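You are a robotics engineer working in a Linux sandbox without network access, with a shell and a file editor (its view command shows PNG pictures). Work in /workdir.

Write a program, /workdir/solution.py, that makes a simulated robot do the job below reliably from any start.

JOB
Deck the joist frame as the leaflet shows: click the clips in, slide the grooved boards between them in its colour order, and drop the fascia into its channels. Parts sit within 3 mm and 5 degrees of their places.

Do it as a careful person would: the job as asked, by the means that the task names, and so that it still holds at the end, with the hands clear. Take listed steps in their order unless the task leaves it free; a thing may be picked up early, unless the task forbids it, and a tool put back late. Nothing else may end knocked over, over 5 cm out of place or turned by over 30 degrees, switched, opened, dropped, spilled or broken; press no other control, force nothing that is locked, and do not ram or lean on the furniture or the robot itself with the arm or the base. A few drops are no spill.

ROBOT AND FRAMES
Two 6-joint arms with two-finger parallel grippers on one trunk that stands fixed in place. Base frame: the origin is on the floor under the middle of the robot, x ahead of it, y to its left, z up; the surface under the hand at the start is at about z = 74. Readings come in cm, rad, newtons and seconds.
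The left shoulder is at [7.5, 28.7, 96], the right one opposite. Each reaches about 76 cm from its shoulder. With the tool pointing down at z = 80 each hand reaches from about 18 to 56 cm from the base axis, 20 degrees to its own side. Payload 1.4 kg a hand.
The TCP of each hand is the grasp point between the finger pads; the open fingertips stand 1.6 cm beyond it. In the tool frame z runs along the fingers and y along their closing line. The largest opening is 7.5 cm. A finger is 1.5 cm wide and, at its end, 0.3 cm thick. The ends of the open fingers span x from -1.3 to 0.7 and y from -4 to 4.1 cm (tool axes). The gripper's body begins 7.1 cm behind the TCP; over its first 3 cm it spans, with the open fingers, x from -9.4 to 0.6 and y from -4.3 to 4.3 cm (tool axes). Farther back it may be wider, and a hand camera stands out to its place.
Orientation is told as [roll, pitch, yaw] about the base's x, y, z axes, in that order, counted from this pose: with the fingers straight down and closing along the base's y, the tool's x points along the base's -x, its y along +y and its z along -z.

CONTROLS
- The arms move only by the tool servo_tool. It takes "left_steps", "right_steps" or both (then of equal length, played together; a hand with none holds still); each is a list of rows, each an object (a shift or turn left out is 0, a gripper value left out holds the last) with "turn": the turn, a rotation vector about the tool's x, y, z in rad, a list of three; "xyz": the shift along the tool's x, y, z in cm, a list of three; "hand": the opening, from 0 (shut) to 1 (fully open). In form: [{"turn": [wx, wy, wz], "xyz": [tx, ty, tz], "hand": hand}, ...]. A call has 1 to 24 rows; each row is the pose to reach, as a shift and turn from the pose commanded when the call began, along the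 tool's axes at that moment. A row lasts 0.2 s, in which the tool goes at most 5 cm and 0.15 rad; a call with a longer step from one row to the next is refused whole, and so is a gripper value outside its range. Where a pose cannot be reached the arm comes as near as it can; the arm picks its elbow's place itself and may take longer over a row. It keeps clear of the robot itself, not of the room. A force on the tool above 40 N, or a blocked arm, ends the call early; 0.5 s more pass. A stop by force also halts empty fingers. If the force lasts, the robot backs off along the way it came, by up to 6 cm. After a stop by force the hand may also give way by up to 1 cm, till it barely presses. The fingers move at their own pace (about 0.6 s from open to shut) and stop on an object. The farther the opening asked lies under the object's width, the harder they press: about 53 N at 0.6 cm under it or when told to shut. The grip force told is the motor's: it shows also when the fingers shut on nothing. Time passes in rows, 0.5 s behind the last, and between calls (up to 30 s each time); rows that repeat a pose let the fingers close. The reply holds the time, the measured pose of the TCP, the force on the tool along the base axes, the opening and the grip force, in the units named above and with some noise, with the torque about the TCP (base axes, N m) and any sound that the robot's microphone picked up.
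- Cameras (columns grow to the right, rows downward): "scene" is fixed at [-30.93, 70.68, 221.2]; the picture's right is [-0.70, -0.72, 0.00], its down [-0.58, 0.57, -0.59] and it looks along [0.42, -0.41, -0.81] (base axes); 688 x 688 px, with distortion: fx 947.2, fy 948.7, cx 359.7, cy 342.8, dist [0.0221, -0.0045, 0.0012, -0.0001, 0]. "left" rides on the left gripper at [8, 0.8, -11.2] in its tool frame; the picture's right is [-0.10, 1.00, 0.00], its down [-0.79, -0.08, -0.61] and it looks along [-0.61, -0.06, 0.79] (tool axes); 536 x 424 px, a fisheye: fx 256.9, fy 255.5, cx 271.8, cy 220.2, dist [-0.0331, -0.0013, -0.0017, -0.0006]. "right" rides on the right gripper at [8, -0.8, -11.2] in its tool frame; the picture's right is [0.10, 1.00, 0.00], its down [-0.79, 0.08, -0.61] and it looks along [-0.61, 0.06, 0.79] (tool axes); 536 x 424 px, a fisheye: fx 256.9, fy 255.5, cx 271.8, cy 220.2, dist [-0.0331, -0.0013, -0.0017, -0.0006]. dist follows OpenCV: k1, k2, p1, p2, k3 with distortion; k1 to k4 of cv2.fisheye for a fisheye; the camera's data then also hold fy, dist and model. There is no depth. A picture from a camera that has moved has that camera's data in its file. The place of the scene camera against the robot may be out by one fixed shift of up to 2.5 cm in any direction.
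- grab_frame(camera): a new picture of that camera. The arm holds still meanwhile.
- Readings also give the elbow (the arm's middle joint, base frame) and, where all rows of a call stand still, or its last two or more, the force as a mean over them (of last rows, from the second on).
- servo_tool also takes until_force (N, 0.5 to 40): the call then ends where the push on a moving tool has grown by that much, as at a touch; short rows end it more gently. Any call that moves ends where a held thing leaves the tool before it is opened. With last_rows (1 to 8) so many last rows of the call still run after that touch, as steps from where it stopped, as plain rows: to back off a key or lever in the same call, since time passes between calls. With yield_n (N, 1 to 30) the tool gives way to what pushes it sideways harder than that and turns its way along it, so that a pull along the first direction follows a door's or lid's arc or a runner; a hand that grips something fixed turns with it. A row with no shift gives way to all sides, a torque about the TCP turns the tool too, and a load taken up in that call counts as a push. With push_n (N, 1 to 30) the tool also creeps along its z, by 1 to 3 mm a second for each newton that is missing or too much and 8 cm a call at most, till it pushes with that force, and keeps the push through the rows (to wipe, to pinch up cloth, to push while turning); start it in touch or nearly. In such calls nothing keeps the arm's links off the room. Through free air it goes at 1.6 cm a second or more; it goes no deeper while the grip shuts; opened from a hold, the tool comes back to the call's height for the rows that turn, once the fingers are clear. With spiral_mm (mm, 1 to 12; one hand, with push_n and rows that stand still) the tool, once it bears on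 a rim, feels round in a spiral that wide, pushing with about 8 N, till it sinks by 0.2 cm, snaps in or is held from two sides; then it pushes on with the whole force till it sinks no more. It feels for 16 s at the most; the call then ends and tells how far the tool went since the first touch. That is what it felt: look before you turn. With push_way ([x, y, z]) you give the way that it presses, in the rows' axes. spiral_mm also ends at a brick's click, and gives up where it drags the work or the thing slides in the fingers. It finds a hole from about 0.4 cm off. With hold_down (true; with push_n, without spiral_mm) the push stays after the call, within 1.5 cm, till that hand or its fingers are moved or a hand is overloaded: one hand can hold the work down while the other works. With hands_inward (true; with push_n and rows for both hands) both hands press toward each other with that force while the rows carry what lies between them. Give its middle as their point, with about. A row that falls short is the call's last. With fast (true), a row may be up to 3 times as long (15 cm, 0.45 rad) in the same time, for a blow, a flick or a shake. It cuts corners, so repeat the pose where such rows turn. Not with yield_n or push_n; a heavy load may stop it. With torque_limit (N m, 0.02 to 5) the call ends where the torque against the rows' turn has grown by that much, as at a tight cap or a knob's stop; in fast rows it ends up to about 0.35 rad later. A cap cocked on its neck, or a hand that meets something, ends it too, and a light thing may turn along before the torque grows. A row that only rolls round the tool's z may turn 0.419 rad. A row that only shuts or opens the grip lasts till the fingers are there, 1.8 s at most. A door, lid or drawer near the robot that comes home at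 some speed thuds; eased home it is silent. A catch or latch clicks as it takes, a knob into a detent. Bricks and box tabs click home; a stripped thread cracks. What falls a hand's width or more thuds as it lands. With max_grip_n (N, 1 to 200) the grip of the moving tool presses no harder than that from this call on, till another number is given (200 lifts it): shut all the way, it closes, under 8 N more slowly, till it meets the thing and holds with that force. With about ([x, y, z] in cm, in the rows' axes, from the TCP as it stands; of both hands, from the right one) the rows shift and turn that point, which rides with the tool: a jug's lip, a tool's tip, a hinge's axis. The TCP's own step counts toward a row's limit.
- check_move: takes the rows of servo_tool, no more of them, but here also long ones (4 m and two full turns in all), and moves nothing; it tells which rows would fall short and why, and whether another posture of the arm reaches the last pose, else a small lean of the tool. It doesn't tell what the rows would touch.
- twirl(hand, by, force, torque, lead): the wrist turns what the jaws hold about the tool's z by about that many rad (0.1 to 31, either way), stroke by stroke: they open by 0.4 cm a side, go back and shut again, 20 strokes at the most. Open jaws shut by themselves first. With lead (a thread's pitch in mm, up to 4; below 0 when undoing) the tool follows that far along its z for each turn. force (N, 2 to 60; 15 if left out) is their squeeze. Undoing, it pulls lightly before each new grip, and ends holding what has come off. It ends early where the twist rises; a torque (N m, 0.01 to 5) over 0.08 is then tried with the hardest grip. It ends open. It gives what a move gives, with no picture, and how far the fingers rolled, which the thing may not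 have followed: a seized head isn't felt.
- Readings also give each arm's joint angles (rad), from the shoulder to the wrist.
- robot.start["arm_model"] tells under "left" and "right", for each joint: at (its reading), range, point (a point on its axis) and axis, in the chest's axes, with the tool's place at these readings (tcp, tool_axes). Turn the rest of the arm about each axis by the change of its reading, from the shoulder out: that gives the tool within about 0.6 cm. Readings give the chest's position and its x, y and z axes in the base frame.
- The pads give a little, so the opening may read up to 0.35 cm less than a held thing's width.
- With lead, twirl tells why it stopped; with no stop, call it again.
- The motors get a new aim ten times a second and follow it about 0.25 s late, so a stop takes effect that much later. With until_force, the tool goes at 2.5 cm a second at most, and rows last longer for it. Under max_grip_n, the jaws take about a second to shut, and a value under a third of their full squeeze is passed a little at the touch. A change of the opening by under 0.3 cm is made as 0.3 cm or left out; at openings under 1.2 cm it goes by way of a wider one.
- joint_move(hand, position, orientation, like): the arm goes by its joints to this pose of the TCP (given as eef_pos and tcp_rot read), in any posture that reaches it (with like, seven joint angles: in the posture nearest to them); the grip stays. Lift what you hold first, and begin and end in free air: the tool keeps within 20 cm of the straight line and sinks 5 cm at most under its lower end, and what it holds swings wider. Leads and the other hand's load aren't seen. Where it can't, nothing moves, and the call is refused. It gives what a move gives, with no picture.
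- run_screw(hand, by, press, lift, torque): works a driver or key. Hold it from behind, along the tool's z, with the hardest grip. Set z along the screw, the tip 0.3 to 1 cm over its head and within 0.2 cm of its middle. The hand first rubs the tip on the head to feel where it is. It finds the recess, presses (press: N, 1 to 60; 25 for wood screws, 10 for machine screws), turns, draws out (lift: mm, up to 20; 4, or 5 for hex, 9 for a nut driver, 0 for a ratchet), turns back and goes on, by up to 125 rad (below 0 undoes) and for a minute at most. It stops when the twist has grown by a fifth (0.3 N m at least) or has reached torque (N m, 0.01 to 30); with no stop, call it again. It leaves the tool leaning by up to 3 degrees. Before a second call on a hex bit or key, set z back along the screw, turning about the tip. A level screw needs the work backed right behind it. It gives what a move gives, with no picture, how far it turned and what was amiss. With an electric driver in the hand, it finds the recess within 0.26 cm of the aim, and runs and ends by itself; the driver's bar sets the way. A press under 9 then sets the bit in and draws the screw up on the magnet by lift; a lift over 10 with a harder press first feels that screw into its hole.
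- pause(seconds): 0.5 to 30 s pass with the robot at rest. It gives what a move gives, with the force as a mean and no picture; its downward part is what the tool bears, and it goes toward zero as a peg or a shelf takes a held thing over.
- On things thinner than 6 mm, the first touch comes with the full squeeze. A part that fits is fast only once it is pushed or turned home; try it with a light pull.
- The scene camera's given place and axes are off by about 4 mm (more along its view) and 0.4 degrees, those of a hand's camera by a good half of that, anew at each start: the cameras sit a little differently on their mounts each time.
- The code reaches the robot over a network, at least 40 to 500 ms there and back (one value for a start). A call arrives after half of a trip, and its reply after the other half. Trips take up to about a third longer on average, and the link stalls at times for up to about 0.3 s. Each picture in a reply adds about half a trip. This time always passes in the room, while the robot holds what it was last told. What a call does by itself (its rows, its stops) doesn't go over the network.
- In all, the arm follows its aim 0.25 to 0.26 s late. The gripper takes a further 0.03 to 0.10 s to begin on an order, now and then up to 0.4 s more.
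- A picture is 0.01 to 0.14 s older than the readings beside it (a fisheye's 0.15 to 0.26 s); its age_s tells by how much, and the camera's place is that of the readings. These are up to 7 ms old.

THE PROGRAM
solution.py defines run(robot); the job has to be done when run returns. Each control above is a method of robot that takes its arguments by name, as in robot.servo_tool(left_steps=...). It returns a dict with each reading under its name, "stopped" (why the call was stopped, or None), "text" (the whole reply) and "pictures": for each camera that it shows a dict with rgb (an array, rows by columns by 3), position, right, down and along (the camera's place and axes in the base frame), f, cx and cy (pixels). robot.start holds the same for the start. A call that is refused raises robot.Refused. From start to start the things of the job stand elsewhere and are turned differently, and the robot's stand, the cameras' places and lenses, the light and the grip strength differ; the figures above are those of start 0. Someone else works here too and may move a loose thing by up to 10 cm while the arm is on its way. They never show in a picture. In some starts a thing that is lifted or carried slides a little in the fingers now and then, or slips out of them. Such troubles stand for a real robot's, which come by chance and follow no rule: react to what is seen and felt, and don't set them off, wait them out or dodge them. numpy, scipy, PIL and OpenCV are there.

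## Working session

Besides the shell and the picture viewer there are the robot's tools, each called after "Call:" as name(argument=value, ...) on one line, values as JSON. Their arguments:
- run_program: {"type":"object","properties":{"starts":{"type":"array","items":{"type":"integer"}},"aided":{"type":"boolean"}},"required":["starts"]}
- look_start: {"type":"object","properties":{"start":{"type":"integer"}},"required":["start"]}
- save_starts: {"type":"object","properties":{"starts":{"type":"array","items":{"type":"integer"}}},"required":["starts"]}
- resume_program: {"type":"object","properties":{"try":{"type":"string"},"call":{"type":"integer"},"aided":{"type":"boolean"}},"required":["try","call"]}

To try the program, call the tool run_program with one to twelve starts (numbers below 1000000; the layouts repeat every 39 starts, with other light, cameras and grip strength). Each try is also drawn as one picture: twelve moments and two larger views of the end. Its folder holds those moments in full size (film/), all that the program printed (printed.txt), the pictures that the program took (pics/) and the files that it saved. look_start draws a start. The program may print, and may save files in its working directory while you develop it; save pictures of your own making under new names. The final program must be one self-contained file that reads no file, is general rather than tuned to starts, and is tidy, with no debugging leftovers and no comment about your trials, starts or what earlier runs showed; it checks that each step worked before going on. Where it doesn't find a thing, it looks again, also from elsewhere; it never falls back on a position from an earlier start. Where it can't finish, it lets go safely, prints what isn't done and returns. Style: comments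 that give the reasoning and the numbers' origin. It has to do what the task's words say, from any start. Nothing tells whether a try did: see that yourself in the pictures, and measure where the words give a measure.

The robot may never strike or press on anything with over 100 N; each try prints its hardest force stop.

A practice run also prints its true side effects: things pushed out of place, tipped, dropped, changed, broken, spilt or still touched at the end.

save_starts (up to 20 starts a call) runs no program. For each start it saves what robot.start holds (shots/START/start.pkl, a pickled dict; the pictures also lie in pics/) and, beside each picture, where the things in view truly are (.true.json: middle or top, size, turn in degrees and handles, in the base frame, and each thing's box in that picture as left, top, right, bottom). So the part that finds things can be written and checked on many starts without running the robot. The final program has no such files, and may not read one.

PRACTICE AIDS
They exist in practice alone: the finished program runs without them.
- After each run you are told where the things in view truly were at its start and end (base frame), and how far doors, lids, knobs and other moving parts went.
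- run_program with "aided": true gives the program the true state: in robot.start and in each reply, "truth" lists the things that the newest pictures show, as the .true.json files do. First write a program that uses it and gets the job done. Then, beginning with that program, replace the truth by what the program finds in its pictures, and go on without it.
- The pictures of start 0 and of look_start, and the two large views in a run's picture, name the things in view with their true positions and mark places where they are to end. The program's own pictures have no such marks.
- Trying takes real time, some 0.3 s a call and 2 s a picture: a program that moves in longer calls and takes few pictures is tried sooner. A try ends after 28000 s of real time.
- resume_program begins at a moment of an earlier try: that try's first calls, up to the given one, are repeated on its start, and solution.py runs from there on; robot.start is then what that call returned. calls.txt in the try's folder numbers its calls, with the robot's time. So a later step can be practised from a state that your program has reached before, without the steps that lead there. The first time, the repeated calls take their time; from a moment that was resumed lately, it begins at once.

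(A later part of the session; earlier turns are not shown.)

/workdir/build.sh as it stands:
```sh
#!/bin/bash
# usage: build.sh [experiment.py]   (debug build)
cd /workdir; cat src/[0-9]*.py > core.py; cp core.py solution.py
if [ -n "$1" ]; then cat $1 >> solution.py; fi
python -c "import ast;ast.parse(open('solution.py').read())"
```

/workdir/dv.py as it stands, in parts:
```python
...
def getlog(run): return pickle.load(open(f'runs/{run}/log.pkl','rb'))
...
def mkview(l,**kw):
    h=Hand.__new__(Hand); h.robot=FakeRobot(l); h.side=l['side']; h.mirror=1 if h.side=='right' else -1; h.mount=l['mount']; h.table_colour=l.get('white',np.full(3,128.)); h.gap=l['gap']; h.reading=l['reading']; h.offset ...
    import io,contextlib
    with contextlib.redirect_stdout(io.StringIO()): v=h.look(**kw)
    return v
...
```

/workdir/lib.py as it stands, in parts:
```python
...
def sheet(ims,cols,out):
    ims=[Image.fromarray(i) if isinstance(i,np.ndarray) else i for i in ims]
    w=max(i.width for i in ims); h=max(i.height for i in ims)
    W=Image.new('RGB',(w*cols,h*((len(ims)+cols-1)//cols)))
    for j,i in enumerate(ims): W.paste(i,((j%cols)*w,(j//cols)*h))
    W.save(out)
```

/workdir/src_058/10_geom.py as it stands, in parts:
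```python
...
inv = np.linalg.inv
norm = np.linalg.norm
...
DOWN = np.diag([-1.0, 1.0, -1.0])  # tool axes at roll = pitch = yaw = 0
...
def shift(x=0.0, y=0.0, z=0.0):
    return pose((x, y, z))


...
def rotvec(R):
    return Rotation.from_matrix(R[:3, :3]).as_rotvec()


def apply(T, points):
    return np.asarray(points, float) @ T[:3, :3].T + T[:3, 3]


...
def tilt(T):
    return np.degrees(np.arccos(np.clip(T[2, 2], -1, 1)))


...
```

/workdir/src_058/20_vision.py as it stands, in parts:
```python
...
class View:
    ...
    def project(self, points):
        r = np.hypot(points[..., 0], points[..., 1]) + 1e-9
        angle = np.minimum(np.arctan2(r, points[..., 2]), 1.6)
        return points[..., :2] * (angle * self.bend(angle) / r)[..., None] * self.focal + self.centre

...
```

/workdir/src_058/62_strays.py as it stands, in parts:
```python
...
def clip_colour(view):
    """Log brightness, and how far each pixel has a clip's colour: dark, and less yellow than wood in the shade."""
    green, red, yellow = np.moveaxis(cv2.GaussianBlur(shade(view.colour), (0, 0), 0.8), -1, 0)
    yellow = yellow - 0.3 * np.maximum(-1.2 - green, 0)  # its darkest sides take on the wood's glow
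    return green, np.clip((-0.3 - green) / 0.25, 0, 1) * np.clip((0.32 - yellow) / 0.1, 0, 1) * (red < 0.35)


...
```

```bash
cd /workdir && cat src/50_room.py src/85_job.py
```

```text
# ---------------------------------------------------------------------------
# The work place: what is where
# ---------------------------------------------------------------------------

# Tool poses (x, y, z, lean) of the left hand from which its camera overlooks the table; the right
# hand's are their mirror images. An idle hand waits further out, so that the other can reach across the middle.
LOOKOUTS = [(31, 27, 102, 22), (25, 27, 102, 0), (36, 10, 102, 22), (38, 40, 100, 25), (26, 8, 102, 0), (28, 22, 90, -15)]
ASIDE = (28, 45, 102, 15)
# The fascia, 7.5 cm high, is the tallest thing on the table; fingers and load pass 2.5 cm over it.
CLEAR = TABLE + 10
TABLE_TOP = ((-30, 24), (-52, 41), (-8, 6))  # in frame axes; what lies further off belongs to other work


class Room:
    """Both hands and all that they have seen. The frame is screwed down, so it anchors every pose."""

    def __init__(self, robot):
        self.left, self.right = self.hands = Hand(robot, 'left'), Hand(robot, 'right')
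        self.frame = None
        self.holder = Thing('clip holder', (10, 16, 2), WOOD, (-0.05, 0.19, 0.33))
        self.fascia = Thing('fascia', STANDING, LIGHT, (0.55, 0.0, 0.0))
        self.grey = Thing('grey board', BOARD, WARM, (-0.05, 0.06, 0.09), spread=0.05)
        self.beige = Thing('beige board', BOARD, WOOD, (0.15, 0.18, 0.37))
        self.red = Thing('red board', BOARD, RED, (-0.8, 0.65, 0.28), spread=0.18, inset=0.055)
        self.loose = [self.fascia, self.red, self.holder, self.beige, self.grey]  # the plainest to see first
        self.holder.seats = list(HOLDER_SEATS)
        self.parked = []                  # slots in which a clip stands loose
        self.clicked = []                 # slots in which a clip is home
        self.laid = {}                    # lanes with a board, and how far it is from home

    def other(self, hand):
        return self.left if hand is self.right else self.right

    # -- getting about ------------------------------------------------------

    def clearance(self, hand, T, gap, but=()):
        """Least distance of the hand in this pose from the things on the table and the robot's body."""
        balls = hand_hull(hand.mirror, gap)
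        boxes = [(self.frame, LEAFLET_BOX)]
        boxes += [(self.frame, box) for box in FRAME_BOXES if 'frame' not in but]
        boxes += [(thing.T, box) for thing in self.loose if thing.T is not None and thing not in but
                  for box in [thing.box] + thing.solids]
        centres = apply(T, balls[:, :3])
        return min(hand.off_body(T, gap), *((distance_to_box(centres, place, box) - balls[:, 3]).min() for place, box in boxes))

    def in_sight(self, hand, T, thing, place):
        """How much of the outline of a thing at this place the others leave in sight of a hand at T."""
        points, eye = apply(place, thing.shape().points), (T @ hand.mount)[:3, 3]
        hidden = [behind(apply(inv(other), points), apply(inv(other), eye), [grown(box, 0.6)]) for other, box in self.obstacles(thing)]
        return 1 - np.any(hidden, 0).mean()

    def travel(self, hand, target, gap=None, **options):
        """Like go, but the other hand makes way first."""
        other = self.other(hand)
        aside = self.lookout(other, ASIDE)
        if norm(other.pose[:3, 3] - aside[:3, 3]) > 4:
            self.go(other, aside)
        self.go(hand, target, gap, **options)

    def way(self, hand, target, height):
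        """Poses that lead up to `height` (of the TCP), across, and down to the target."""
        if norm(hand.pose[:2, 3] - target[:2, 3]) < 3 and norm(rotvec(inv(hand.pose) @ target)) < 0.5:
            return [target]
        up, over = (hand.drawn_in(shift(z=height - T[2, 3]) @ T) if T[2, 3] < height else None for T in (hand.pose, target))
        way = [up, *hand.crossing(hand.pose if up is None else up, target if over is None else over), over, target]
        return [T for T in way if T is not None]

    def go(self, hand, target, gap=None, height=CLEAR + 2, pace=4.5):
        arrived = hand.move(*self.way(hand, target, height), gap=gap, pace=pace, rest=2)
        if not arrived and (hand.reply['stopped'] or norm((hand.pose - target)[:3]) > 1.5):
            raise Setback(f'the {hand.side} arm was stopped on its way')
        # In free air the tool is within a centimetre of its true command, whatever a press has left over.
        if norm(hand.aim[:3, 3] - hand.reading[:3, 3]) > 1.0:
            hand.aim = hand.reading

    def lookout(self, hand, where=LOOKOUTS[0]):
        x, y, z, lean = where
        return tool_at((x, -hand.mirror * y, z), lean)

    def withdraw(self, gap=None):
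        """Both hands to their lookouts. The one that reaches further across goes first, or the other would bar its way."""
        for hand in sorted(self.hands, key=lambda hand: -hand.mirror * hand.pose[1, 3]):
            if norm((hand.pose - self.lookout(hand))[:3]) > 1.2:
                self.go(hand, self.lookout(hand))
            if gap is not None and abs(hand.gap - gap) > 0.5 and not hand.load:
                hand.grip(gap)

    def tamp(self, spot, force):
        """Push down on this spot (frame axes) with shut fingertips."""
        def tool(lean, above=0.0):
            return self.frame @ tool_at(spot + above * UP, lean) @ inv(FINGERTIP)

        costs = {(hand, lean): abs(lean - 22) / 10 + hand.strain(tool(lean)) + hand.strain(tool(lean, 3)) + 0.1 * max(0, hand.mirror * spot[1])
                 for hand in self.hands for lean in range(10, 50, 5) if self.clearance(hand, tool(lean), 0, ['frame']) > 1}
        if min(costs.values(), default=np.inf) == np.inf:
            raise Setback('no hand reaches the part that stands proud')
        hand, lean = min(costs, key=costs.get)
        print('TAMP', spot, hand.side, lean)  #DBG
        self.travel(hand, tool(lean, 3), 0)
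        for above in (1.2, 0.5, 0.5):
            self.sight_frame(hand, hand.look())
            hand.come_down(hand.aimed_off(tool(lean, above), FINGERTIP, 0.03))
        hand.slide(((tool(lean) - hand.pose)[2, 3] - 0.5) * UP, pace=0.5)
        print('  tip', (inv(self.frame) @ hand.pose @ FINGERTIP)[:3, 3] - spot)  #DBG
        hand.press(FINGERTIP[:3, 3], force)
        hand.slide(4 * UP, pace=1.5)

    # -- the frame ----------------------------------------------------------

    def fittings(self, but=None):
        """Boxes round the clips and boards on the frame, `but` the board in this lane."""
        solids = [box for slot in self.parked + self.clicked for box in clip_solids(*slot)]
        return solids + [laid_box(lane, short, 0 if short < HOME else 0.2) for lane, short in self.laid.items() if lane != but]

    def frame_edges(self, camera):
        """Boards that are home hide much of the frame, but serve in its stead: their tops are brighter than their sides."""
        eye, edges = (inv(self.frame) @ camera)[:3, 3], []
        for (tail, nose), sides, (_, top) in (laid_box(lane, 0) for lane, short in self.laid.items() if short < HOME):
            edges += [((tail, y, top), (nose, y, top), (0, -out, 0), 16) for y, out in zip(sides, (-1, 1)) if out * (eye[1] - y) > 3]
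            if tail - eye[0] > 3:
                edges.append(((tail, sides[0] + 0.5, top), (tail, sides[1] - 0.5, top), (1, 0, 0), 6))
        return frame_shape(self.fittings(), edges)

    def spot_frame(self, hand, view):
        """The frame's pose before the camera, or None. The wrist may be tilted by 6 degrees from its reading."""
        shape, guesses = frame_shape(), []
        for roll in (-4, 0, 4):
            for pitch in (-4, 0, 4):
                camera = pose(hand.camera[:3, 3], (spin(roll, pitch) @ hand.camera)[:3, :3])
                merit, T = sweep(view, camera, TABLE + FRAME_HEIGHT, shape, np.arange(-9, 10, 3))[0]
                guesses.append((merit, inv(camera) @ T))
        guesses.sort(key=lambda guess: -guess[0])
        fit = max((search(view, shape, T, (1.5, 1.5, 1.5, 3, 3, 3), 8) for _, T in guesses[:4]), key=Fit.hits)
        print('spot frame', fit.share, fit.count)  #DBG
        return fit.T if fit.share > 0.75 and fit.count > 150 else None

    def sight_frame(self, hand, view):
        """Correct the hand's pose by the frame in its picture; tells whether the frame showed."""
        shape, fits = self.frame_edges(hand.camera), []
        for camera, starts in ((hand.camera, 1), (hand.camera, 8), (hand.reading @ hand.mount, 16)):
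            fits.append(search(view, shape, inv(camera) @ self.frame, (1, 1, 1, 3, 3, 3), starts=starts))
            if fits[-1].share > 0.85:
                break
        fit = max(fits, key=Fit.hits)
        # A few edges are easily mismatched, so they may not put the hand further from its reading than it ever strays.
        strayed = norm((self.frame @ inv(hand.mount @ fit.T) - hand.reading)[:3, 3] / (1.8, 2.6, 2.0)) > 1
        good = fit.share > 0.7 and fit.count > (120 if strayed else 40)
        if good:
            hand.correct(self.frame @ inv(fit.T))
        print(f'   frame {fit.share:.2f}/{fit.count} {"" if good else "BAD "}offset {hand.offset} twist {np.degrees(rotvec(hand.twist))}')  #DBG
        return good

    def need_frame(self, hand, view):
        """Where the frame must show and does not, the hand takes its bearings anew from its lookout, and the step starts over."""
        if not self.sight_frame(hand, view):
            self.go(hand, self.lookout(hand))
            self.sight_frame(hand, hand.look())
            raise Setback('the frame does not show')

    def survey(self):
        """Calibrate both cameras and anchor the frame."""
        sightings = []
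        for hand in self.hands:
            self.go(hand, self.lookout(hand), FULL_GAP)
        for hand in self.hands:
            calibrated = False
            for where in LOOKOUTS:
                if where != LOOKOUTS[0]:
                    self.travel(hand, self.lookout(hand, where))
                calibrated = calibrated or hand.calibrate()
                view = hand.look()
                seen = self.spot_frame(hand, view)
                if calibrated and seen is not None:
                    sightings.append((hand, view, inv(seen), hand.reading))
                    break
            else:
                raise Setback(f'the {hand.side} camera does not find the joist frame')
        # A hand's position reads far better than its turn, so the line between the hands gives the frame's heading.
        in_frame = np.array([(camera @ inv(hand.mount))[:2, 3] for hand, _, camera, _ in sightings])
        as_read = np.array([reading[:2, 3] for *_, reading in sightings])
        self.frame = spin(yaw=np.angle(complex(*(as_read[0] - as_read[1])) / complex(*(in_frame[0] - in_frame[1])), True))
        self.frame[:3, 3] = (*(as_read.mean(0) - self.frame[:2, :2] @ in_frame.mean(0)), TABLE + FRAME_HEIGHT)
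        print('frame', show(self.frame))  #DBG
        for hand, view, camera, reading in sightings:
            camera = self.frame @ camera
            hand.correct(camera, reading)
            # The commonest hue before the frame and beside it is the bare table's.
            top, seen = view.from_above(view.colour, camera, TABLE)
            off = np.abs(GRID - self.frame[:2, 3] + (4, 0))
            cells = top[seen & (off[..., 0] < 20) & (off[..., 1] < 36) & ((off[..., 0] > 13) | (off[..., 1] > 16))]
            hues = shade(cells)[:, 1:]
            alike = max((norm(hues - hue, axis=1) < 0.06 for hue in hues[::50]), key=np.sum)
            balance = np.median(cells[alike], 0) / MID
            hand.table_colour = hand.table_colour * balance
            view.colour /= balance
            print('table', hand.table_colour, alike.mean())  #DBG
        # The boards lie to the left of the frame, holder and fascia to its right.
        for hand, view, camera, _ in sightings[::-1]:
            self.spot(view, self.frame @ camera, [t for t in self.loose if (t.size == BOARD) == (hand is self.left)])

    # -- loose things -------------------------------------------------------

    def obstacles(self, thing):
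        """Poses and boxes of the frame and the other loose things."""
        return [(self.frame, box) for box in FRAME_BOXES] + \
               [(other.T, other.box) for other in self.loose if other is not thing and other.T is not None]

    def on_table(self, thing, T):
        """The leaflet's drawings could pass for parts, and its white margin for a fascia that reaches up to it."""
        spots = apply(T, corners(thing.box) * (thing is self.fascia))
        return distance_to_box(T[:3, 3], self.frame, TABLE_TOP) == 0 and distance_to_box(spots, self.frame, LEAFLET_BOX).min() > 3

    def spot(self, view, camera, things):
        """Look all over one picture for these things."""
        free = view.free
        for thing in things:
            # What stands higher than its top hides it, and what is nearly as high could be taken for it.
            view.free = free.copy()
            for T, (x, y, (low, high)) in self.obstacles(thing):
                low = max(low, thing.height - 0.6 - T[2, 3])
                if low < high:
                    view.cover(apply(inv(camera) @ T, corners((x, y, (low, high)))), 1)

            def fitted(T):
                return refine(view, thing.shape(T), T, (1, 1, 0.3, 1, 1, 4), (8, 6, 4, 3, 2, 2))

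            found = sweep(view, camera, thing.height, thing.shape(), np.arange(-90, 90, 4), thing.cues(), 5)
            fits = [fitted(inv(camera) @ T) for _, T in found]
            best = max(fits, key=Fit.merit)
            if best.share < 0.95:
                fits += [fitted(best.T @ shift(along)) for along in np.arange(-6, 6.1, 1.5)]
            fits = [fit for fit in fits if self.on_table(thing, camera @ fit.T) and thing.shows(view, fit)]
            if fits:
                thing.rest_at(camera @ max(fits, key=Fit.merit).T)
                print('spotted', thing.name, show(thing.T))  #DBG
        view.free = free

    def review(self):
        """Somebody else works here too: see from the lookouts whether the loose things are still where they were."""
        self.withdraw(FULL_GAP)
        views = [(hand, hand.look()) for hand in self.hands]
        views = [(hand.camera, view) for hand, view in views if self.sight_frame(hand, view)]
        for thing in self.loose:
            shares = []
            for camera, view in views if thing.T is not None else []:
                view.blocks = [(inv(camera) @ T, [box]) for T, box in self.obstacles(thing)]
                fit = search(view, thing.shape(inv(camera) @ thing.T), inv(camera) @ thing.T, (0.5, 0.5, 0.2, 1, 1, 2), 6)
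                if fit.count > 0.5 * len(thing.shape().points):
                    shares.append(fit.share)
            print('   review', thing.name, np.array(shares))  #DBG
            if shares and max(shares) < 0.55:
                thing.T = None
        for camera, view in views:
            view.blocks = []
            self.spot(view, camera, [thing for thing in self.loose if thing.T is None])

    def find(self, thing):
        """Go from lookout to lookout until the thing is seen. A fascia that stands nowhere may have fallen over."""
        hands, views = self.hands if thing.size == BOARD else self.hands[::-1], []
        for hand, where in itertools.product(hands, LOOKOUTS):
            if thing.T is None and hand.reaches(self.lookout(hand, where)):
                self.travel(hand, self.lookout(hand, where), FULL_GAP)
                view = hand.look()
                self.sight_frame(hand, view)
                views.append((view, hand.camera))
                self.spot(*views[-1], [thing])
        if thing.T is None and thing is self.fascia:
            thing.size = FALLEN if thing.size == STANDING else STANDING
            for view, camera in views:
                if thing.T is None:
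                    self.spot(view, camera, [thing])
        if thing.T is None:
            raise Setback(f'the {thing.name} is nowhere to be seen')

    def sight(self, hand, thing):
        """From close by: update where the thing lies, and the hand's tilt and height by it."""
        view, narrow = hand.look(), thing.size == STANDING
        anchored = thing is self.fascia and self.sight_frame(hand, view)
        guess, before = inv(hand.camera) @ thing.T, thing.T
        view.blocks = [(inv(hand.camera) @ T, [grown(box, 0.3)]) for T, box in self.obstacles(thing)]
        for starts in (1, 8):
            fit = search(view, thing.shape(guess), guess, (1, 1, 0.4, 2, 1, 4) if narrow else (1, 1, 0.7, 2, 2, 4), starts=starts)
            if fit.share > 0.85:
                break
        if thing.groove and 0.5 < fit.share < 0.8:  # its grain can drown the faint edges of the grey one
            second = track(view, thing, fit.T, (0.3, 0.3, 0.3, 1, 1, 1.5))
            fit = second if second.share > 0.78 else fit
        moved = inv(guess) @ fit.T
        print(f'   {thing.name} {fit.share:.2f}/{fit.count} moved', show(moved))  #DBG
        # It lies level, and the wrist is never 11 degrees from its reading.
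        tipped = not narrow and tilt(hand.reading @ hand.mount @ fit.T) > 11
        if tipped or fit.count < 0.3 * len(thing.shape().points) or fit.share < (0.6 if narrow else 0.72):
            thing.T = None
            raise Setback(f'the {thing.name} is not where it was')
        if narrow:
            # Seen end on, it tells little but its heading and its place between the fingers.
            thing.T = thing.T @ shift(y=moved[1, 3]) @ spin(yaw=heading(moved))
        else:
            if not anchored:
                hand.correct(levelled(hand.camera, fit.T, thing.height))
            thing.rest_at(hand.camera @ fit.T)
        print('   at', show(thing.T), 'twist', np.degrees(rotvec(hand.twist)))  #DBG
        if norm((thing.T - before)[:2, 3]) > 2.5:
            raise Setback(f'the {thing.name} has been moved')

# ---------------------------------------------------------------------------
# The job
# ---------------------------------------------------------------------------

def persist(room, step, porter=None, tries=6):
    """Try a step several times, with empty hands after each setback; tells whether it worked."""
    for _ in range(tries):
        try:
            if porter:
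                porter.unload()
            step()
            return True
        except (Setback, room.left.robot.Refused) as setback:
            print(f'Setback: {setback}.')
            print('!', room.left.reply['time_s'], room.right.reply['time_s'], setback)  #DBG
    return False


def work(room):
    clipper, facer = Clipper(room), Facer(room)
    deckers = [Decker(room, board, lane) for board, lane in zip((room.grey, room.beige, room.red), LANES)]
    steps = [('finding the frame', room.survey, None)]
    steps += [(f'clip {k + 1}', functools.partial(clipper.fit, slot), clipper.gleaner) for k, slot in enumerate(SLOTS)]
    steps += [(f'the {decker.board.name}', decker.lay, decker.porter) for decker in deckers]
    steps += [('the fascia', facer.fit, facer.porter)]
    steps = [step for step in steps if step[0] not in room.__dict__.setdefault('done', [])]  #DBG
    while steps and persist(room, *steps[0][1:]):
        room.done.append(steps[0][0]); mark(room, steps[0][0])  #DBG
        steps.pop(0)
    for put_back in [clipper.put_back, clipper.gleaner.unload, facer.porter.unload] + [decker.porter.unload for decker in deckers]:
        persist(room, put_back)
    persist(room, room.withdraw)
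    print('Not done: ' + ', '.join(step[0] for step in steps) + '.' if steps else 'The deck is done.')
    print('!', [step[0] for step in steps][:1])  #DBG


def run(robot):
    work(Room(robot))
```

```bash
cd /workdir && cat src/30_parts.py | head -120; cat q18.py q16.py; ls runs | tail -30
```

```text
# ---------------------------------------------------------------------------
# The kit's measures, taken from pictures of it from several sides
# ---------------------------------------------------------------------------

TABLE = 74.0
# Frame axes: origin on the joists' top amid the eight slots, x towards the back stop, y to the left.
FRAME_HEIGHT = 5.0
JOIST_X, JOIST_HALF = 5.0, 1.91
SLOT_YS = (9.6, 3.2, -3.2, -9.6)
SLOT_HALF = (0.8, 0.3)
RAIL_IN, RAIL_OUT, RAIL_FRONT, RAIL_BACK = 11.52, 13.67, -8.55, 10.45
STOP_X, STOP_TOP = 8.55, 2.9
CHANNEL_FRONT, CHANNEL_TOP = -10.65, -1.0
FRAME_BOXES = [((CHANNEL_FRONT, RAIL_BACK), (-RAIL_OUT, RAIL_OUT), (-FRAME_HEIGHT, 0)),
               ((-8.5, RAIL_BACK), (-RAIL_IN, RAIL_IN), (0, STOP_TOP))]
FRAME_SOLIDS = [((x - JOIST_HALF, x + JOIST_HALF), (-RAIL_IN, RAIL_IN), (-FRAME_HEIGHT, 0)) for x in (-JOIST_X, JOIST_X)] + \
               [((RAIL_FRONT, RAIL_BACK), y, (-FRAME_HEIGHT, 0)) for y in ((-RAIL_OUT, -RAIL_IN), (RAIL_IN, RAIL_OUT))] + \
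               [((STOP_X, RAIL_BACK), (-RAIL_IN, RAIL_IN), (-FRAME_HEIGHT, STOP_TOP))]
CHANNEL_BOXES = [((CHANNEL_FRONT, RAIL_FRONT), y, (-FRAME_HEIGHT, CHANNEL_TOP)) for y in ((-RAIL_OUT, -RAIL_IN), (RAIL_IN, RAIL_OUT))]
LEAFLET_BOX = ((17, 35), (-34, 16), (-FRAME_HEIGHT, 22))  # it stands behind the frame and leans away
# The robot's own platform and shoulders, in base axes, with the margin that it keeps from them.
ROBOT_BOXES = [((-15, 16), (-45.5, 45.5), (TABLE, 90))] + [((0, 10.5), (y - 4.5, y + 4.5), (90, 104)) for y in (-30, 30)]
BOARD, GROOVE = (17.0, 5.6, 2.5), (-1.57, -0.82)  # the grooves' heights count from the board's top
STANDING, FALLEN = (25.6, 1.6, 7.5), (25.6, 7.5, 1.6)  # the fascia's size either way
HOME = 0.15  # a board counts as home this near the back stop: half of what the job allows
# Holder axes: origin amid its top, x along the clips' fins.
HOLDER_SEATS = [(x, y) for x in (-2.5, 2.5) for y in (5.7, 1.9, -1.9, -5.7)]
# Clip axes: origin where the fin stands on the wood, x along the fin.
CLIP_TOP, CLIP_TENON = 2.45, 1.2
CLIP_BOX = ((-1.3, 1.3), (-0.95, 0.95), (-CLIP_TENON, CLIP_TOP))


def prism(plan, heights):
    """Corners of an upright prism whose plan is mirrored about x and y."""
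    return np.array([(a * x, b * y, z) for x, y in plan for a in (1, -1) for b in (1, -1) for z in heights])


CLIP_PARTS = [prism([(0.77, 0.29)], (-CLIP_TENON, 0)),          # tenon
              prism([(0.81, 0.34), (1.3, 0.1)], (0, CLIP_TOP)),  # fin
              prism([(0.55, 0.94), (1.3, 0.6)], (1.14, 1.34))]   # wings


def clip_solids(x, y, z=0.0):
    """Boxes round a standing clip's fin and wings, with 1.5 mm to spare."""
    return [((x - 1.45, x + 1.45), (y - 0.45, y + 0.45), (z - 0.2, z + CLIP_TOP + 0.15)),
            ((x - 1.45, x + 1.45), (y - 1.1, y + 1.1), (z + 0.95, z + 1.55))]


def laid_box(lane, short, spare=0.0):
    """The box round a board that lies in a lane, this far short of the back stop."""
    return grown(((STOP_X - short - BOARD[0], STOP_X - short), (lane - BOARD[1] / 2, lane + BOARD[1] / 2), (0, BOARD[2])), spare)


def frame_shape(extra_solids=(), extra_edges=()):
    edges = list(extra_edges)
    for x in (-JOIST_X, JOIST_X):
        for s in (-1, 1):
            edges.append(((x + s * JOIST_HALF, -RAIL_IN, 0), (x + s * JOIST_HALF, RAIL_IN, 0), (-s, 0, 0), 30))
            for y in SLOT_YS:
                dx, dy = s * SLOT_HALF[0], s * SLOT_HALF[1]
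                edges.append(((x - 0.6, y + dy, 0), (x + 0.6, y + dy, 0), (0, s, 0), 4))
                edges.append(((x + dx, y - 0.1, 0), (x + dx, y + 0.1, 0), (s, 0, 0), 1))
    for s in (-1, 1):
        inner, outer = s * RAIL_IN, s * RAIL_OUT
        edges += [((RAIL_FRONT, outer, 0), (RAIL_BACK, outer, 0), (0, -s, 0), 30),
                  ((-3, inner, 0), (3, inner, 0), (0, s, 0), 10),
                  ((RAIL_FRONT, inner, 0), (-7, inner, 0), (0, s, 0), 3),
                  ((RAIL_FRONT, inner, 0), (RAIL_FRONT, outer, 0), (1, 0, 0), 5),
                  ((STOP_X, inner, STOP_TOP), (RAIL_BACK, inner, STOP_TOP), (0, -s, 0), 3)]
    edges.append(((STOP_X, -RAIL_IN, STOP_TOP), (STOP_X, RAIL_IN, STOP_TOP), (1, 0, 0), 24))
    return Shape(edges, WOOD, FRAME_SOLIDS + list(extra_solids))


def blackness(colours):
    """1 for the clips' colour, which has under half of the table's brightness and none of the wood's hue."""
    green, red, _ = np.moveaxis(shade(colours), -1, 0)
    return np.clip((-0.45 - green) / 0.3, 0, 1) * (red < 0.35)


class Thing:
    """A loose box on the table. Its axes start amid its top; `T` is where it was last seen.

    `colour` is the shade of its top, and `spread` how far its hue may stray from that. Its edges show `inset`
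    inside their places: they are slightly rounded, and blur eats into a dark thing.
    """

    def __init__(self, name, size, tint, colour, spread=0.12, inset=0.03):
        self.name, self.size, self.tint, self.colour = name, size, tint, np.array(colour)
        self.spread, self.inset = spread, inset
        self.groove = GROOVE if size == BOARD else ()
        self.seats = []  # where clips stand on it
        self.T = None

    @property
    def box(self):
        length, width, height = self.size
        return (-length / 2, length / 2), (-width / 2, width / 2), (-height, 0)

    @property
    def height(self):
        return TABLE + self.size[2]

    @property
    def solids(self):
        return [box for seat in self.seats for box in clip_solids(*seat)]

    def rest_at(self, T):
        self.T = shift(*T[:2, 3], self.height) @ spin(yaw=heading(T))

    def shape(self, seen=None):
        """The top's edges. Given its pose before the camera, those over a side in sight go by brightness."""
        edges, half = [], np.array([self.size[0] / 2, self.size[1] / 2, 0])
        for axis in (0, 1):
            run = half * np.eye(3)[1 - axis]
            for out in (np.eye(3)[axis], -np.eye(3)[axis]):
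                edges.append((half * out - run, half * out + run, -out, max(6, int(3 * self.size[1 - axis]))))
        shape = Shape(edges, self.tint, self.solids)
        if seen is not None:
            ways = inv(seen)[:3, 3] - shape.points
            # The side's height as an angle; 0.008 rad are two pixels.
from dv import *
import sys
ims=[]
for a in sys.argv[1:]:
    run,i=a.split(':'); l=getlog(run)[int(i)]; v=mkview(l); cam=l.get('camera',l['pose']@l['mount'])
    im=(255*(v.rgb/255.)**(1/1.6)).astype(np.uint8)
    if 'free' in l: im[l['free']==0]=(im[l['free']==0]*.7+np.array([0,0,70])).astype(np.uint8)
    for T,_ in l.get('fits',[]):
        for part in CLIP_PARTS: cv2.polylines(im,[cv2.convexHull((v.project(apply(inv(cam)@T@inv(WAIST),part))+.5).astype(np.int32))],True,(0,255,255),1)
    im=im[::-1,::-1][:,20:516].copy(); cv2.putText(im,a[9:],(5,20),0,.6,(255,0,0),2); ims.append(im)
sheet(ims,3,'v/a.png')
from dv import *
import sys
# q16 run idx... : crops round the matched clip, with truth tilt
ims=[]; L=getlog(sys.argv[1]); k=int(sys.argv[2])
for i in map(int,sys.argv[3:]):
    l=L[i]; v=mkview(l); cam=l.get('camera',l['pose']@l['mount'])
    im=cv2.resize((255*(v.rgb/255.)**(1/1.6)).astype(np.uint8),None,fx=2,fy=2,interpolation=cv2.INTER_CUBIC); px=np.array([268,212])
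    for T,_ in l.get('fits',[])[:1]:
        px=v.project(apply(inv(cam),T[:3,3])).astype(int)
        for part in CLIP_PARTS: cv2.polylines(im,[cv2.convexHull((2*v.project(apply(inv(cam)@T@inv(WAIST),part))+.5).astype(np.int32))],True,(0,255,255),1)
    im=np.pad(im,((600,600),(600,600),(0,0)))[2*px[1]+600-k:2*px[1]+600+k,2*px[0]+600-k:2*px[0]+600+k][::-1,::-1].copy()
    tr=[t for t in l['truth'] if t['name']=='black deck clip' and min(abs(t['centre'][2]-z) for z in (76.6,79.6))+t['tilt']>.3]
    cv2.putText(im,f'{i} '+' '.join('%.0f/%.1f'%(t['tilt'],t['centre'][2]) for t in tr),(2,12),0,.45,(255,0,0),1); ims.append(im)
sheet(ims,1400//(2*k),'v/a.png')
053_start241
053_start242
053_start243
053_start244
053_start245
053_start246
054_start900
054_start901
055_start300
055_start303
055_start306
055_start309
055_start313
055_start317
056_start300
056_start303
056_start309
056_start313
057_start300
057_start303
057_start309
057_start313
058_start306
058_start313
058_start317
058_start320
058_start321
058_start322
058_start323
058_start324
```

```bash
cd /workdir && for s in 306 313 322 323 324; do echo "== $s"; grep -nE '^!|OVERLOOK|   match|Setback' runs/058_start$s/trace.txt | cut -c1-150 | tail -14; done
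```

```text
== 306
278:   match 0.72 [43.99 -3.77 78.54] [  8.98  78.55 107.39] tilt 79
279:OVERLOOK [43.69 -6.58 75.81] 6.0 right [43.04 -9.62 89.18] [  0. -20.   0.]
288:   match 0.40 [49.88 23.69 76.16] [-20.79   3.23  93.53] tilt 21
290:   match 0.26 [48.02 19.67 78.03] [-138.74  -62.55 -122.52] tilt 110
291:OVERLOOK [53.29 -0.96 75.  ] 4.130241453454092 left [52.42  1.93 86.46] [ -0. -48. -90.]
300:   match 0.85 [52.07 -2.03 74.74] [-94.8   -3.79 160.4 ] tilt 95
301:Setback: no hand gets at the fallen clip.
302:! 267.5 260.8 no hand gets at the fallen clip
303:OVERLOOK [52.07 -2.03 74.95] 13.9 left [51.2   0.86 86.41] [ -0. -48. -90.]
311:   match 0.80 [51.95 -0.78 75.2 ] [-83.63   4.48  19.14] tilt 84
313:   match 0.61 [52.03  1.74 77.42] [-25.67   2.01  -5.61] tilt 26
314:Setback: no hand gets at the fallen clip.
315:! 274.8 260.8 no hand gets at the fallen clip
346:!-> False 97
== 313
62:!DROP [(array([ -2., -10.,  -3.]), 0)]
63:OVERLOOK [51.11 -2.44 75.  ] 13.988395061100425 left [50.39  0.76 86.24] [ -0. -48. -90.]
72:   match 0.60 [51.88 -3.13 75.32] [-157.22    6.83   -9.92] tilt 156
73:Setback: no hand gets at the fallen clip.
74:! 51.1 43.0 no hand gets at the fallen clip
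75:OVERLOOK [51.88 -3.13 75.32] 13.691213978665301 right [ 52.42 -13.28  87.13] [  0.  10. -90.]
84:   match 0.57 [51.68 -4.6  75.51] [-88.04  23.87  92.93] tilt 88
85:Setback: no hand gets at the fallen clip.
86:! 61.2 69.4 no hand gets at the fallen clip
149:!-> False 115
== 322
129:   match 0.59 [ 46.27 -19.2   82.87] [-89.51 -12.42  89.46] tilt 90
130:OVERLOOK [ 46.27 -19.2   82.87] 1.0 right [ 45.54 -22.59  96.05] [  0. -20.   0.]
139:   match 0.36 [51.71 19.24 79.77] [-80.51  28.88  74.95] tilt 82
141:   match 0.40 [54.05 22.23 76.4 ] [-143.03  -49.05 -104.44] tilt 122
143:   match 0.42 [55.47 27.83 74.3 ] [  34.    -44.02 -130.59] tilt 53
144:OVERLOOK [41.31  5.02 75.  ] 1.0 left [40.97  0.39 88.4 ] [  0. -20.   0.]
152:OVERLOOK [ 60.2  -19.07  75.  ] 1.75 right [ 56.09 -22.46  87.54] [  0. -35.   0.]
160:OVERLOOK [ 43.2  -18.99  75.  ] 0.25 right [ 45.91 -22.38  87.92] [ 0. -5.  0.]
167:OVERLOOK [60.42 28.93 75.  ] 1.75 left [56.62 24.3  87.85] [  0. -35.   0.]
175:OVERLOOK [43.42 29.01 75.  ] 0.25536894527672 left [46.56 24.38 88.03] [ 0. -5.  0.]
182:OVERLOOK [ 53.13 -35.04  75.  ] 1.0 right [ 52.4  -38.43  88.18] [  0. -20.   0.]
190:Setback: the fallen clip is nowhere to be seen.
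191:! 146.5 152.1 the fallen clip is nowhere to be seen
267:!-> False 199
== 323
430:   match 0.36 [53.2   7.71 80.27] [70.79 24.41 46.66] tilt 73
432:   match 0.35 [53.75 12.45 77.06] [-127.67  -21.16 -126.41] tilt 125
433:OVERLOOK [54.09  9.79 79.14] 2.25 left [50.06  7.68 92.08] [  0. -35. -30.]
442:   match 0.69 [ 39.89 -52.72  78.9 ] [104.96 -20.07 -68.13] tilt 104
444:   match 0.71 [ 39.93 -50.97  79.31] [110.46  -1.87 -67.5 ] tilt 110
446:   match 0.70 [ 39.9  -48.    80.08] [  88.54   38.36 -131.24] tilt 89
448:   match 0.64 [ 39.8  -43.86  81.02] [-88.86 -32.56  49.18] tilt 89
449:OVERLOOK [43.36 19.14 75.  ] 0.6301308367192506 left [45.99 14.76 88.42] [ 0. -5.  0.]
456:OVERLOOK [ 60.24 -28.9   75.  ] 1.75 right [ 55.97 -32.07  87.75] [  0. -35.   0.]
464:OVERLOOK [60.36 19.1  75.  ] 1.75 left [55.93 14.72 87.94] [  0. -35.   0.]
472:OVERLOOK [ 53.2  -44.88  75.  ] 1.2153675862036641 right [ 52.38 -48.05  88.42] [  0. -20.   0.]
480:Setback: the fallen clip is nowhere to be seen.
481:! 539.6 545.7 the fallen clip is nowhere to be seen
516:!-> False 224
== 324
98:   match 0.18 [53.25 -1.83 75.92] [10.72 -6.71  4.04] tilt 13
104:Setback: the fingers missed the fallen clip.
105:! 78.6 43.9 the fingers missed the fallen clip
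106:OVERLOOK [52.66 -1.43 76.44] 3.9 left [51.68  1.19 87.68] [ -0. -48. -90.]
115:   match 0.66 [54.09 -5.1  74.81] [ 13.34 -20.86  59.5 ] tilt 25
117:   match 0.68 [54.04 -2.36 76.19] [ 29.63 -39.45 -96.86] tilt 48
119:   match 0.60 [43.96 -6.03 77.41] [ 15.08 -13.7   53.6 ] tilt 20
120:!GLEAN [ 1. -7. -3.] 48 27 right 5.0 True [  0. -30.  -0.] [90]
125:   match 0.44 [53.51 -4.3  76.12] [  39.29  -40.79 -108.26] tilt 54
129:   match 0.03 [53.94 -4.32 75.5 ] [  43.38  -44.41 -101.  ] tilt 59
133:   match 0.00 [53.37 -3.02 75.1 ] [ 36.85 -43.57 -96.98] tilt 55
138:Setback: the fingers missed the fallen clip.
139:! 99.2 120.4 the fingers missed the fallen clip
203:!-> False 161
```

```bash
cd /workdir && cat dv.py src/89_dev.py && python3 -c "
from dv import *
L=getlog('058_start324'); print(len(L)); l=L[8]; print(l.keys())
for t in l['truth']: print({k:(np.round(v,1) if not isinstance(v,str) and not isinstance(v,dict) else v) for k,v in t.items()})
" | cut -c1-220
```

```text
from core import *
from PIL import Image
from lib import sheet
def getlog(run): return pickle.load(open(f'runs/{run}/log.pkl','rb'))
class FakeRobot:
    def __init__(s,l): s.l=l
    def grab_frame(s,camera): return {'pictures':{camera:s.l['picture']}}
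def mkview(l,**kw):
    h=Hand.__new__(Hand); h.robot=FakeRobot(l); h.side=l['side']; h.mirror=1 if h.side=='right' else -1; h.mount=l['mount']; h.table_colour=l.get('white',np.full(3,128.)); h.gap=l['gap']; h.reading=l['reading']; h.offset=np.zeros(3); h.twist=np.eye(3); h.reply={'time_s':0}; h.given_mount=inv(l['reading'])@camera_pose(l['picture'])
    import io,contextlib
    with contextlib.redirect_stdout(io.StringIO()): v=h.look(**kw)
    return v
def overlay(v,items,box=None,k=3,g=1.4,mask=False,label=None):
    im=(255*(v.rgb/255.)**(1/g)).astype(np.uint8)
    if mask: im[v.free==0]=(im[v.free==0]*.6+np.array([0,0,100])*.4).astype(np.uint8)
    im=cv2.resize(im,None,fx=k,fy=k,interpolation=cv2.INTER_CUBIC)
    for shape,T in items:
        px,n,seen=shape.outline(v,T)
        for (u,w),s in zip(px,seen):
            if abs(u)<2000 and abs(w)<2000: cv2.circle(im,(int((u+.5)*k),int((w+.5)*k)),1,(0,255,255) if s else (255,0,0),-1)
    if box is not None: im=im[int(box[1]*k):int(box[3]*k),int(box[0]*k):int(box[2]*k)]
    im=np.ascontiguousarray(im[::-1,::-1])
    if label is not None: cv2.putText(im,str(label),(5,20),0,.6,(0,0,255),2)
    return im
import glob, io, os, sys, time, traceback  #DBG
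class Counter:  #DBG
    def __init__(s, robot): s.robot, s.n, s.start, s.t, s.marks, s.truth = robot, 0, robot.start, 0, [], None  #DBG
    def __getattr__(s, name):  #DBG
        if name == 'Refused': return s.robot.Refused  #DBG
        def call(**k):  #DBG
            s.n += 1; r = getattr(s.robot, name)(**k); s.last = name; s.t = r.get('time_s', s.t); s.truth = r.get('truth', s.truth); return r  #DBG
        return call  #DBG
class Pk(pickle.Pickler):  #DBG
    def persistent_id(s, o): return 'robot' if isinstance(o, Counter) else ('cls:' + o.__name__ if isinstance(o, type) and globals().get(o.__name__) is o and o.__name__ not in ('Rotation',) else None)  #DBG
def mark(room, label=''):  #DBG
    c = room.left.robot  #DBG
    if c.last != 'servo_tool': return  #DBG
    for h in room.hands: h.reply = {k: v for k, v in h.reply.items() if k != 'pictures'}  #DBG
    Pk(open(f'ck_{c.t:.1f}.pkl', 'wb')).dump((c.n, room)); print(f'MARK {label} call {c.n} t {c.t}')  #DBG
def load_room(path, c):  #DBG
    class U(pickle.Unpickler):  #DBG
        def persistent_load(s, p): return c if p == 'robot' else globals()[p[4:]]  #DBG
    return U(open(path, 'rb')).load()  #DBG
def dev_room(robot):  #DBG
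    c = Counter(robot); t = robot.start['time_s']  #DBG
    if t == 0: return Room(c)  #DBG
    start = os.getcwd().split('_start')[-1]  #DBG
    c.n, room = load_room(sorted(glob.glob(f'/workdir/runs/*_start{start}/ck_{t:.1f}.pkl'))[-1], c)  #DBG
    class Fresh: start = pickle.load(open('/workdir/shots/4/start.pkl', 'rb'))  #DBG
    fresh = Room(Fresh)  #DBG
    for a, b in [(room, fresh)] + list(zip(room.hands, fresh.hands)) + list(zip(room.loose, fresh.loose)):  #DBG
        for k, v in vars(b).items(): vars(a).setdefault(k, v)  #DBG
    for h in room.hands: h.note(robot.start)  #DBG
    return room  #DBG
def dev_run(robot, job):  #DBG
    out = sys.stdout; sys.stdout = open('trace.txt', 'w', buffering=1); t0 = time.time()  #DBG
    try: job(dev_room(robot))  #DBG
    except Exception: traceback.print_exc(file=sys.stdout); print(traceback.format_exc()[-600:], file=out)  #DBG
    finally:  #DBG
        sys.stdout = out; pickle.dump(LOG, open('log.pkl', 'wb'))  #DBG
        print(''.join(l for l in open('trace.txt') if l.startswith('!')), f'{len(LOG)} pics {time.time() - t0:.0f}s')  #DBG
26
dict_keys(['side', 'picture', 'reading', 'pose', 'mount', 'white', 'gap', 't', 'truth', 'camera', 'free', 'frame', 'fits'])
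{'name': 'grey grooved board', 'centre': array([68.7, 27.1, 75.2]), 'size': array([ 5.6, 17. ,  2.5]), 'yaw': np.float64(-94.0), 'tilt': np.int64(0), 'foot_top_z': array([74. , 76.5])}
{'name': 'beige grooved board', 'centre': array([59.2, 36.4, 75.2]), 'size': array([ 5.6, 17. ,  2.5]), 'yaw': np.float64(-79.0), 'tilt': np.int64(0), 'foot_top_z': array([74. , 76.5])}
{'name': 'red grooved board', 'centre': array([34.8, 27.7, 75.2]), 'size': array([ 5.6, 17. ,  2.5]), 'yaw': np.float64(-10.0), 'tilt': np.int64(0), 'foot_top_z': array([74. , 76.5])}
{'name': 'white fascia board', 'centre': array([ 40.2, -30.4,  77.7]), 'size': array([25.6,  1.6,  7.5]), 'yaw': np.float64(-111.0), 'tilt': np.int64(0), 'foot_top_z': array([74. , 81.5])}
{'name': 'black deck clip', 'centre': array([ 50.8, -21.2,  76.6]), 'size': array([1.9, 2.6, 3.7]), 'yaw': np.float64(-92.0), 'tilt': np.int64(0), 'foot_top_z': array([74.8, 78.4])}
{'name': 'black deck clip', 'centre': array([ 50.6, -25. ,  76.6]), 'size': array([1.9, 2.6, 3.7]), 'yaw': np.float64(-92.0), 'tilt': np.int64(0), 'foot_top_z': array([74.8, 78.4])}
{'name': 'black deck clip', 'centre': array([ 50.5, -28.8,  76.6]), 'size': array([1.9, 2.6, 3.7]), 'yaw': np.float64(-92.0), 'tilt': np.int64(0), 'foot_top_z': array([74.8, 78.4])}
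{'name': 'black deck clip', 'centre': array([52.5, -1.9, 75.8]), 'size': array([1.9, 2.6, 3.7]), 'yaw': np.float64(-89.0), 'tilt': np.int64(0), 'foot_top_z': array([74. , 77.7])}
{'name': 'black deck clip', 'centre': array([ 55.8, -21.4,  76.6]), 'size': array([1.9, 2.6, 3.7]), 'yaw': np.float64(-92.0), 'tilt': np.int64(0), 'foot_top_z': array([74.8, 78.4])}
{'name': 'black deck clip', 'centre': array([ 55.6, -25.2,  76.6]), 'size': array([1.9, 2.6, 3.7]), 'yaw': np.float64(-92.0), 'tilt': np.int64(0), 'foot_top_z': array([74.8, 78.4])}
{'name': 'black deck clip', 'centre': array([ 55.5, -29. ,  76.6]), 'size': array([1.9, 2.6, 3.7]), 'yaw': np.float64(-92.0), 'tilt': np.int64(0), 'foot_top_z': array([74.8, 78.4])}
{'name': 'black deck clip', 'centre': array([ 55.4, -32.7,  76.6]), 'size': array([1.9, 2.6, 3.7]), 'yaw': np.float64(-92.0), 'tilt': np.int64(0), 'foot_top_z': array([74.8, 78.4])}
{'name': 'deck leaflet', 'centre': array([76.2, -2.8, 87.3]), 'size': array([42. , 19.3, 26.5]), 'yaw': np.float64(-99.0), 'tilt': np.int64(0), 'foot_top_z': array([ 74. , 100.5])}
{'name': 'folded blue t-shirt', 'centre': array([ 44.7, -60.2,  77.1]), 'size': array([21.5, 24.4,  2.1]), 'yaw': np.float64(-89.0), 'tilt': np.int64(0), 'foot_top_z': array([75.9, 78.3])}
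{'name': 'folded blue t-shirt', 'centre': array([ 45. , -59.8,  75. ]), 'size': array([21.5, 24.4,  2.1]), 'yaw': np.float64(-91.0), 'tilt': np.int64(0), 'foot_top_z': array([73.8, 76.2])}
{'name': 'clip holder', 'centre': array([ 53.1, -27. ,  75. ]), 'size': array([16., 10.,  2.]), 'yaw': np.float64(-92.0), 'tilt': np.int64(0), 'foot_top_z': array([74., 76.])}
```

```bash
cd /workdir && ./build.sh x18.py && cat > q19.py <<'E'
from dv import *
import glob,io,contextlib
def pairs():
    for d in sorted(glob.glob('runs/05[5-9]_*')+glob.glob('runs/06[0-9]_*')):
        run=d[5:]
        try: L=getlog(run)
        except Exception: continue
        for i in range(len(L)-1):
            a,b=L[i],L[i+1]
            if 'frame' in a and 'frame' in b and 'free' in a and a['side']==b['side'] and a['gap']>7 and b['gap']>7 and 6<norm((a['pose']-b['pose'])[:3,3])<10 and norm(rotvec(inv(a['pose'])@b['pose']))<.2:
                tr=[t for t in b['truth'] or [] if t['name']=='black deck clip' and min(abs(t['centre'][2]-z) for z in (76.6,79.6))+t['tilt']>.3]
                yield run,i,L,tr
if __name__=='__main__':
  for run,i,L,tr in pairs():
    b=L[i+1]; aim=(L[i]['pose']@shift(*(L[i]['mount'][:3,3]+(-4,0,24))))[:3,3]/2+(b['pose']@shift(*(b['mount'][:3,3]+(-4,0,24))))[:3,3]/2
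    for t in tr:
        p=apply(inv(b['frame']),t['centre'])
        if norm((t['centre']-aim)[:2])<7 and abs(p[0])<9 and abs(p[1])<12: print(run,i,b['frame'][:2,3].round(1),p.round(1),t['tilt'],t['yaw'],Rotation.from_matrix(b['pose'][:3,:3]@DOWN).as_euler('xyz',True).round(),[ (apply(inv(b['frame']),T[:3,3]).round(1),round(tilt(T))) for T,_ in b.get('fits',[]) if norm(T[:3,3]-t['centre'])<3])
E
python3 q19.py
```

```text
056_start303 86 [43.2 10. ] [-1.6 -0.1 -3.2] 0 -89.0 [ -1.  -4. -90.] [(array([-1.4,  0.3, -2.4]), 62)]
056_start309 7 [43.3 -4.9] [-0.8  5.3 -3.2] 0 -91.0 [-0. 10. 90.] [(array([-0.7,  5.4, -2.6]), 2)]
056_start313 7 [53.3  5.1] [-1.8 -9.8 -3.2] 0 -93.0 [ -0.  10. -90.] [(array([-1.6, -9.6, -0.9]), 133)]
056_start313 9 [53.3  5.1] [-1.8 -9.8 -3.2] 0 -93.0 [ -1. -35. -60.] [(array([-1. , -8.5, -2.1]), 21)]
056_start313 13 [53.3  5.1] [-1.8 -9.8 -3.2] 0 -93.0 [ -1. -35. -60.] []
057_start300 32 [53.3  5.2] [ 0.  -2.1 -4.2] 74 -162.0 [ 2.  9. 90.] [(array([-0.5, -2. , -4.1]), 67)]
057_start303 32 [43.2 10. ] [ 0.3 -0.  -3.7] 90 -90.0 [ 1. -3.  0.] [(array([ 0.8,  0.1, -3.5]), 90)]
057_start309 7 [43.3 -4.9] [-0.8  5.4 -3.2] 0 -92.0 [  0. -20.  60.] [(array([-0.7,  5.6, -2.5]), 2)]
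057_start313 7 [53.4  5.2] [-1.8 -9.9 -3.2] 0 -93.0 [ -0. -48. -89.] [(array([-1.5, -7.8, -3.4]), 163)]
057_start313 9 [53.4  5.2] [-1.8 -9.9 -3.2] 0 -93.0 [  0.  11. -90.] [(array([-1.7, -9.9, -2.8]), 95)]
058_start306 42 [53.3  5. ] [-1.4 -7.7 -4.2] 74 -97.0 [  0. -48. -90.] [(array([-1.2, -7.1, -4.3]), 95)]
058_start306 43 [53.3  5. ] [-1.4 -7.7 -4.2] 74 -97.0 [  1. -49. -91.] []
058_start306 44 [53.3  5. ] [-1.4 -7.7 -4.2] 74 -97.0 [  1. -48. -91.] [(array([-1.3, -5.8, -3.8]), 84)]
058_start313 7 [53.4  5.1] [-1.7 -9.8 -3.2] 0 -93.0 [ -0. -48. -90.] [(array([-1.5, -8.3, -3.7]), 156)]
058_start313 9 [53.4  5.1] [-1.7 -9.8 -3.2] 0 -93.0 [  1.  11. -90.] [(array([-1.7, -9.7, -3.5]), 88)]
058_start320 34 [53.4  5.2] [-0.1  3.  -4.2] 74 -139.0 [ -1. -34. -89.] [(array([ 0.4,  4. , -3.6]), 69)]
058_start321 34 [48.3 14.9] [ -1.2 -12.    1.8] 0 -87.0 [ -1. -18. -59.] [(array([ -1. , -12.3,   2.3]), 9)]
058_start322 7 [58.3  4.9] [-0.9 -1.8 -4.2] 74 -35.0 [ -2. -49.  91.] [(array([-1.4, -2.1, -3.7]), 77)]
058_start322 9 [58.3  4.9] [-0.9 -1.8 -4.2] 74 -35.0 [ -1. -49.  60.] []
058_start322 11 [58.3  4.9] [-0.9 -1.8 -4.2] 74 -35.0 [ -0. -36.  61.] [(array([ 0.1, -2.4, -4.8]), 108), (array([-1. , -4.2, -2.6]), 104)]
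058_start323 7 [58.3 -4.9] [ -6.4 -11.5   1.8] 0 -89.0 [  0. -20.   0.] [(array([ -6.2, -11.4,   2.5]), 6)]
058_start323 13 [58.3 -4.9] [ -6.4 -11.5   1.8] 0 -89.0 [  1. -35.   0.] [(array([ -6.3, -11.4,   2.5]), 8)]
058_start323 53 [58.3 -4.9] [ 1.5 -4.2 -4.2] 74 -62.0 [  2. -48.  89.] [(array([ 0.9, -6.1, -3.3]), 93), (array([ 1.2, -4. , -3.7]), 80)]
058_start323 62 [58.3 -4.9] [-0.8 -9.2 -4.2] 74 89.0 [ -0. -35.  60.] [(array([-0.7, -8.4, -4.2]), 36)]
058_start324 7 [53.3  4.8] [-0.8 -6.7 -3.2] 0 -89.0 [  0. -35. -90.] [(array([-0.7, -6.2, -2.6]), 17)]
058_start324 12 [53.3  4.8] [ 0.5 -8.9 -3.7] 90 -165.0 [ -1. -48. -89.] [(array([ 0.8, -9.9, -4.2]), 25), (array([ 0.7, -7.2, -2.8]), 48)]
```

```bash
cd /workdir && cat > q20.py <<'E'
from dv import *
import sys
ims=[];k=70
for a in sys.argv[1:]:
    run,i=a.split(':'); L=getlog(run); i=int(i)
    tr=[t for t in L[i+1]['truth'] if t['name']=='black deck clip' and min(abs(t['centre'][2]-z) for z in (76.6,79.6))+t['tilt']>.3]
    for l in L[i:i+2]:
        v=mkview(l); cam=l['camera']; t=min(tr,key=lambda t:norm(t['centre']-l['frame'][:3,3]))
        im=(255*(v.rgb/255.)**(1/1.8)).astype(np.uint8); px=v.project(apply(inv(cam),t['centre'])).astype(int)
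        own=clip_colour(v)[1]
        im2=im.copy(); im2[...,1]=np.maximum(im2[...,1],(own*200).astype(np.uint8))
        for m in (im,im2):
            c=np.pad(m,((300,300),(300,300),(0,0)))[px[1]+300-k//2:px[1]+300+k//2,px[0]+300-k//2:px[0]+300+k//2][::-1,::-1]
            c=cv2.resize(c,None,fx=2.5,fy=2.5,interpolation=cv2.INTER_CUBIC); cv2.putText(c,a[9:]+' %d'%t['tilt'],(2,12),0,.45,(255,0,0),1); ims.append(c)
sheet(ims,8,'v/a.png')
E
python3 q20.py 056_start303:86 056_start313:7 057_start313:7 058_start306:42 058_start320:34 058_start322:7 058_start323:53 058_start323:62 058_start324:7 058_start324:12
```

```text
(no output)
```

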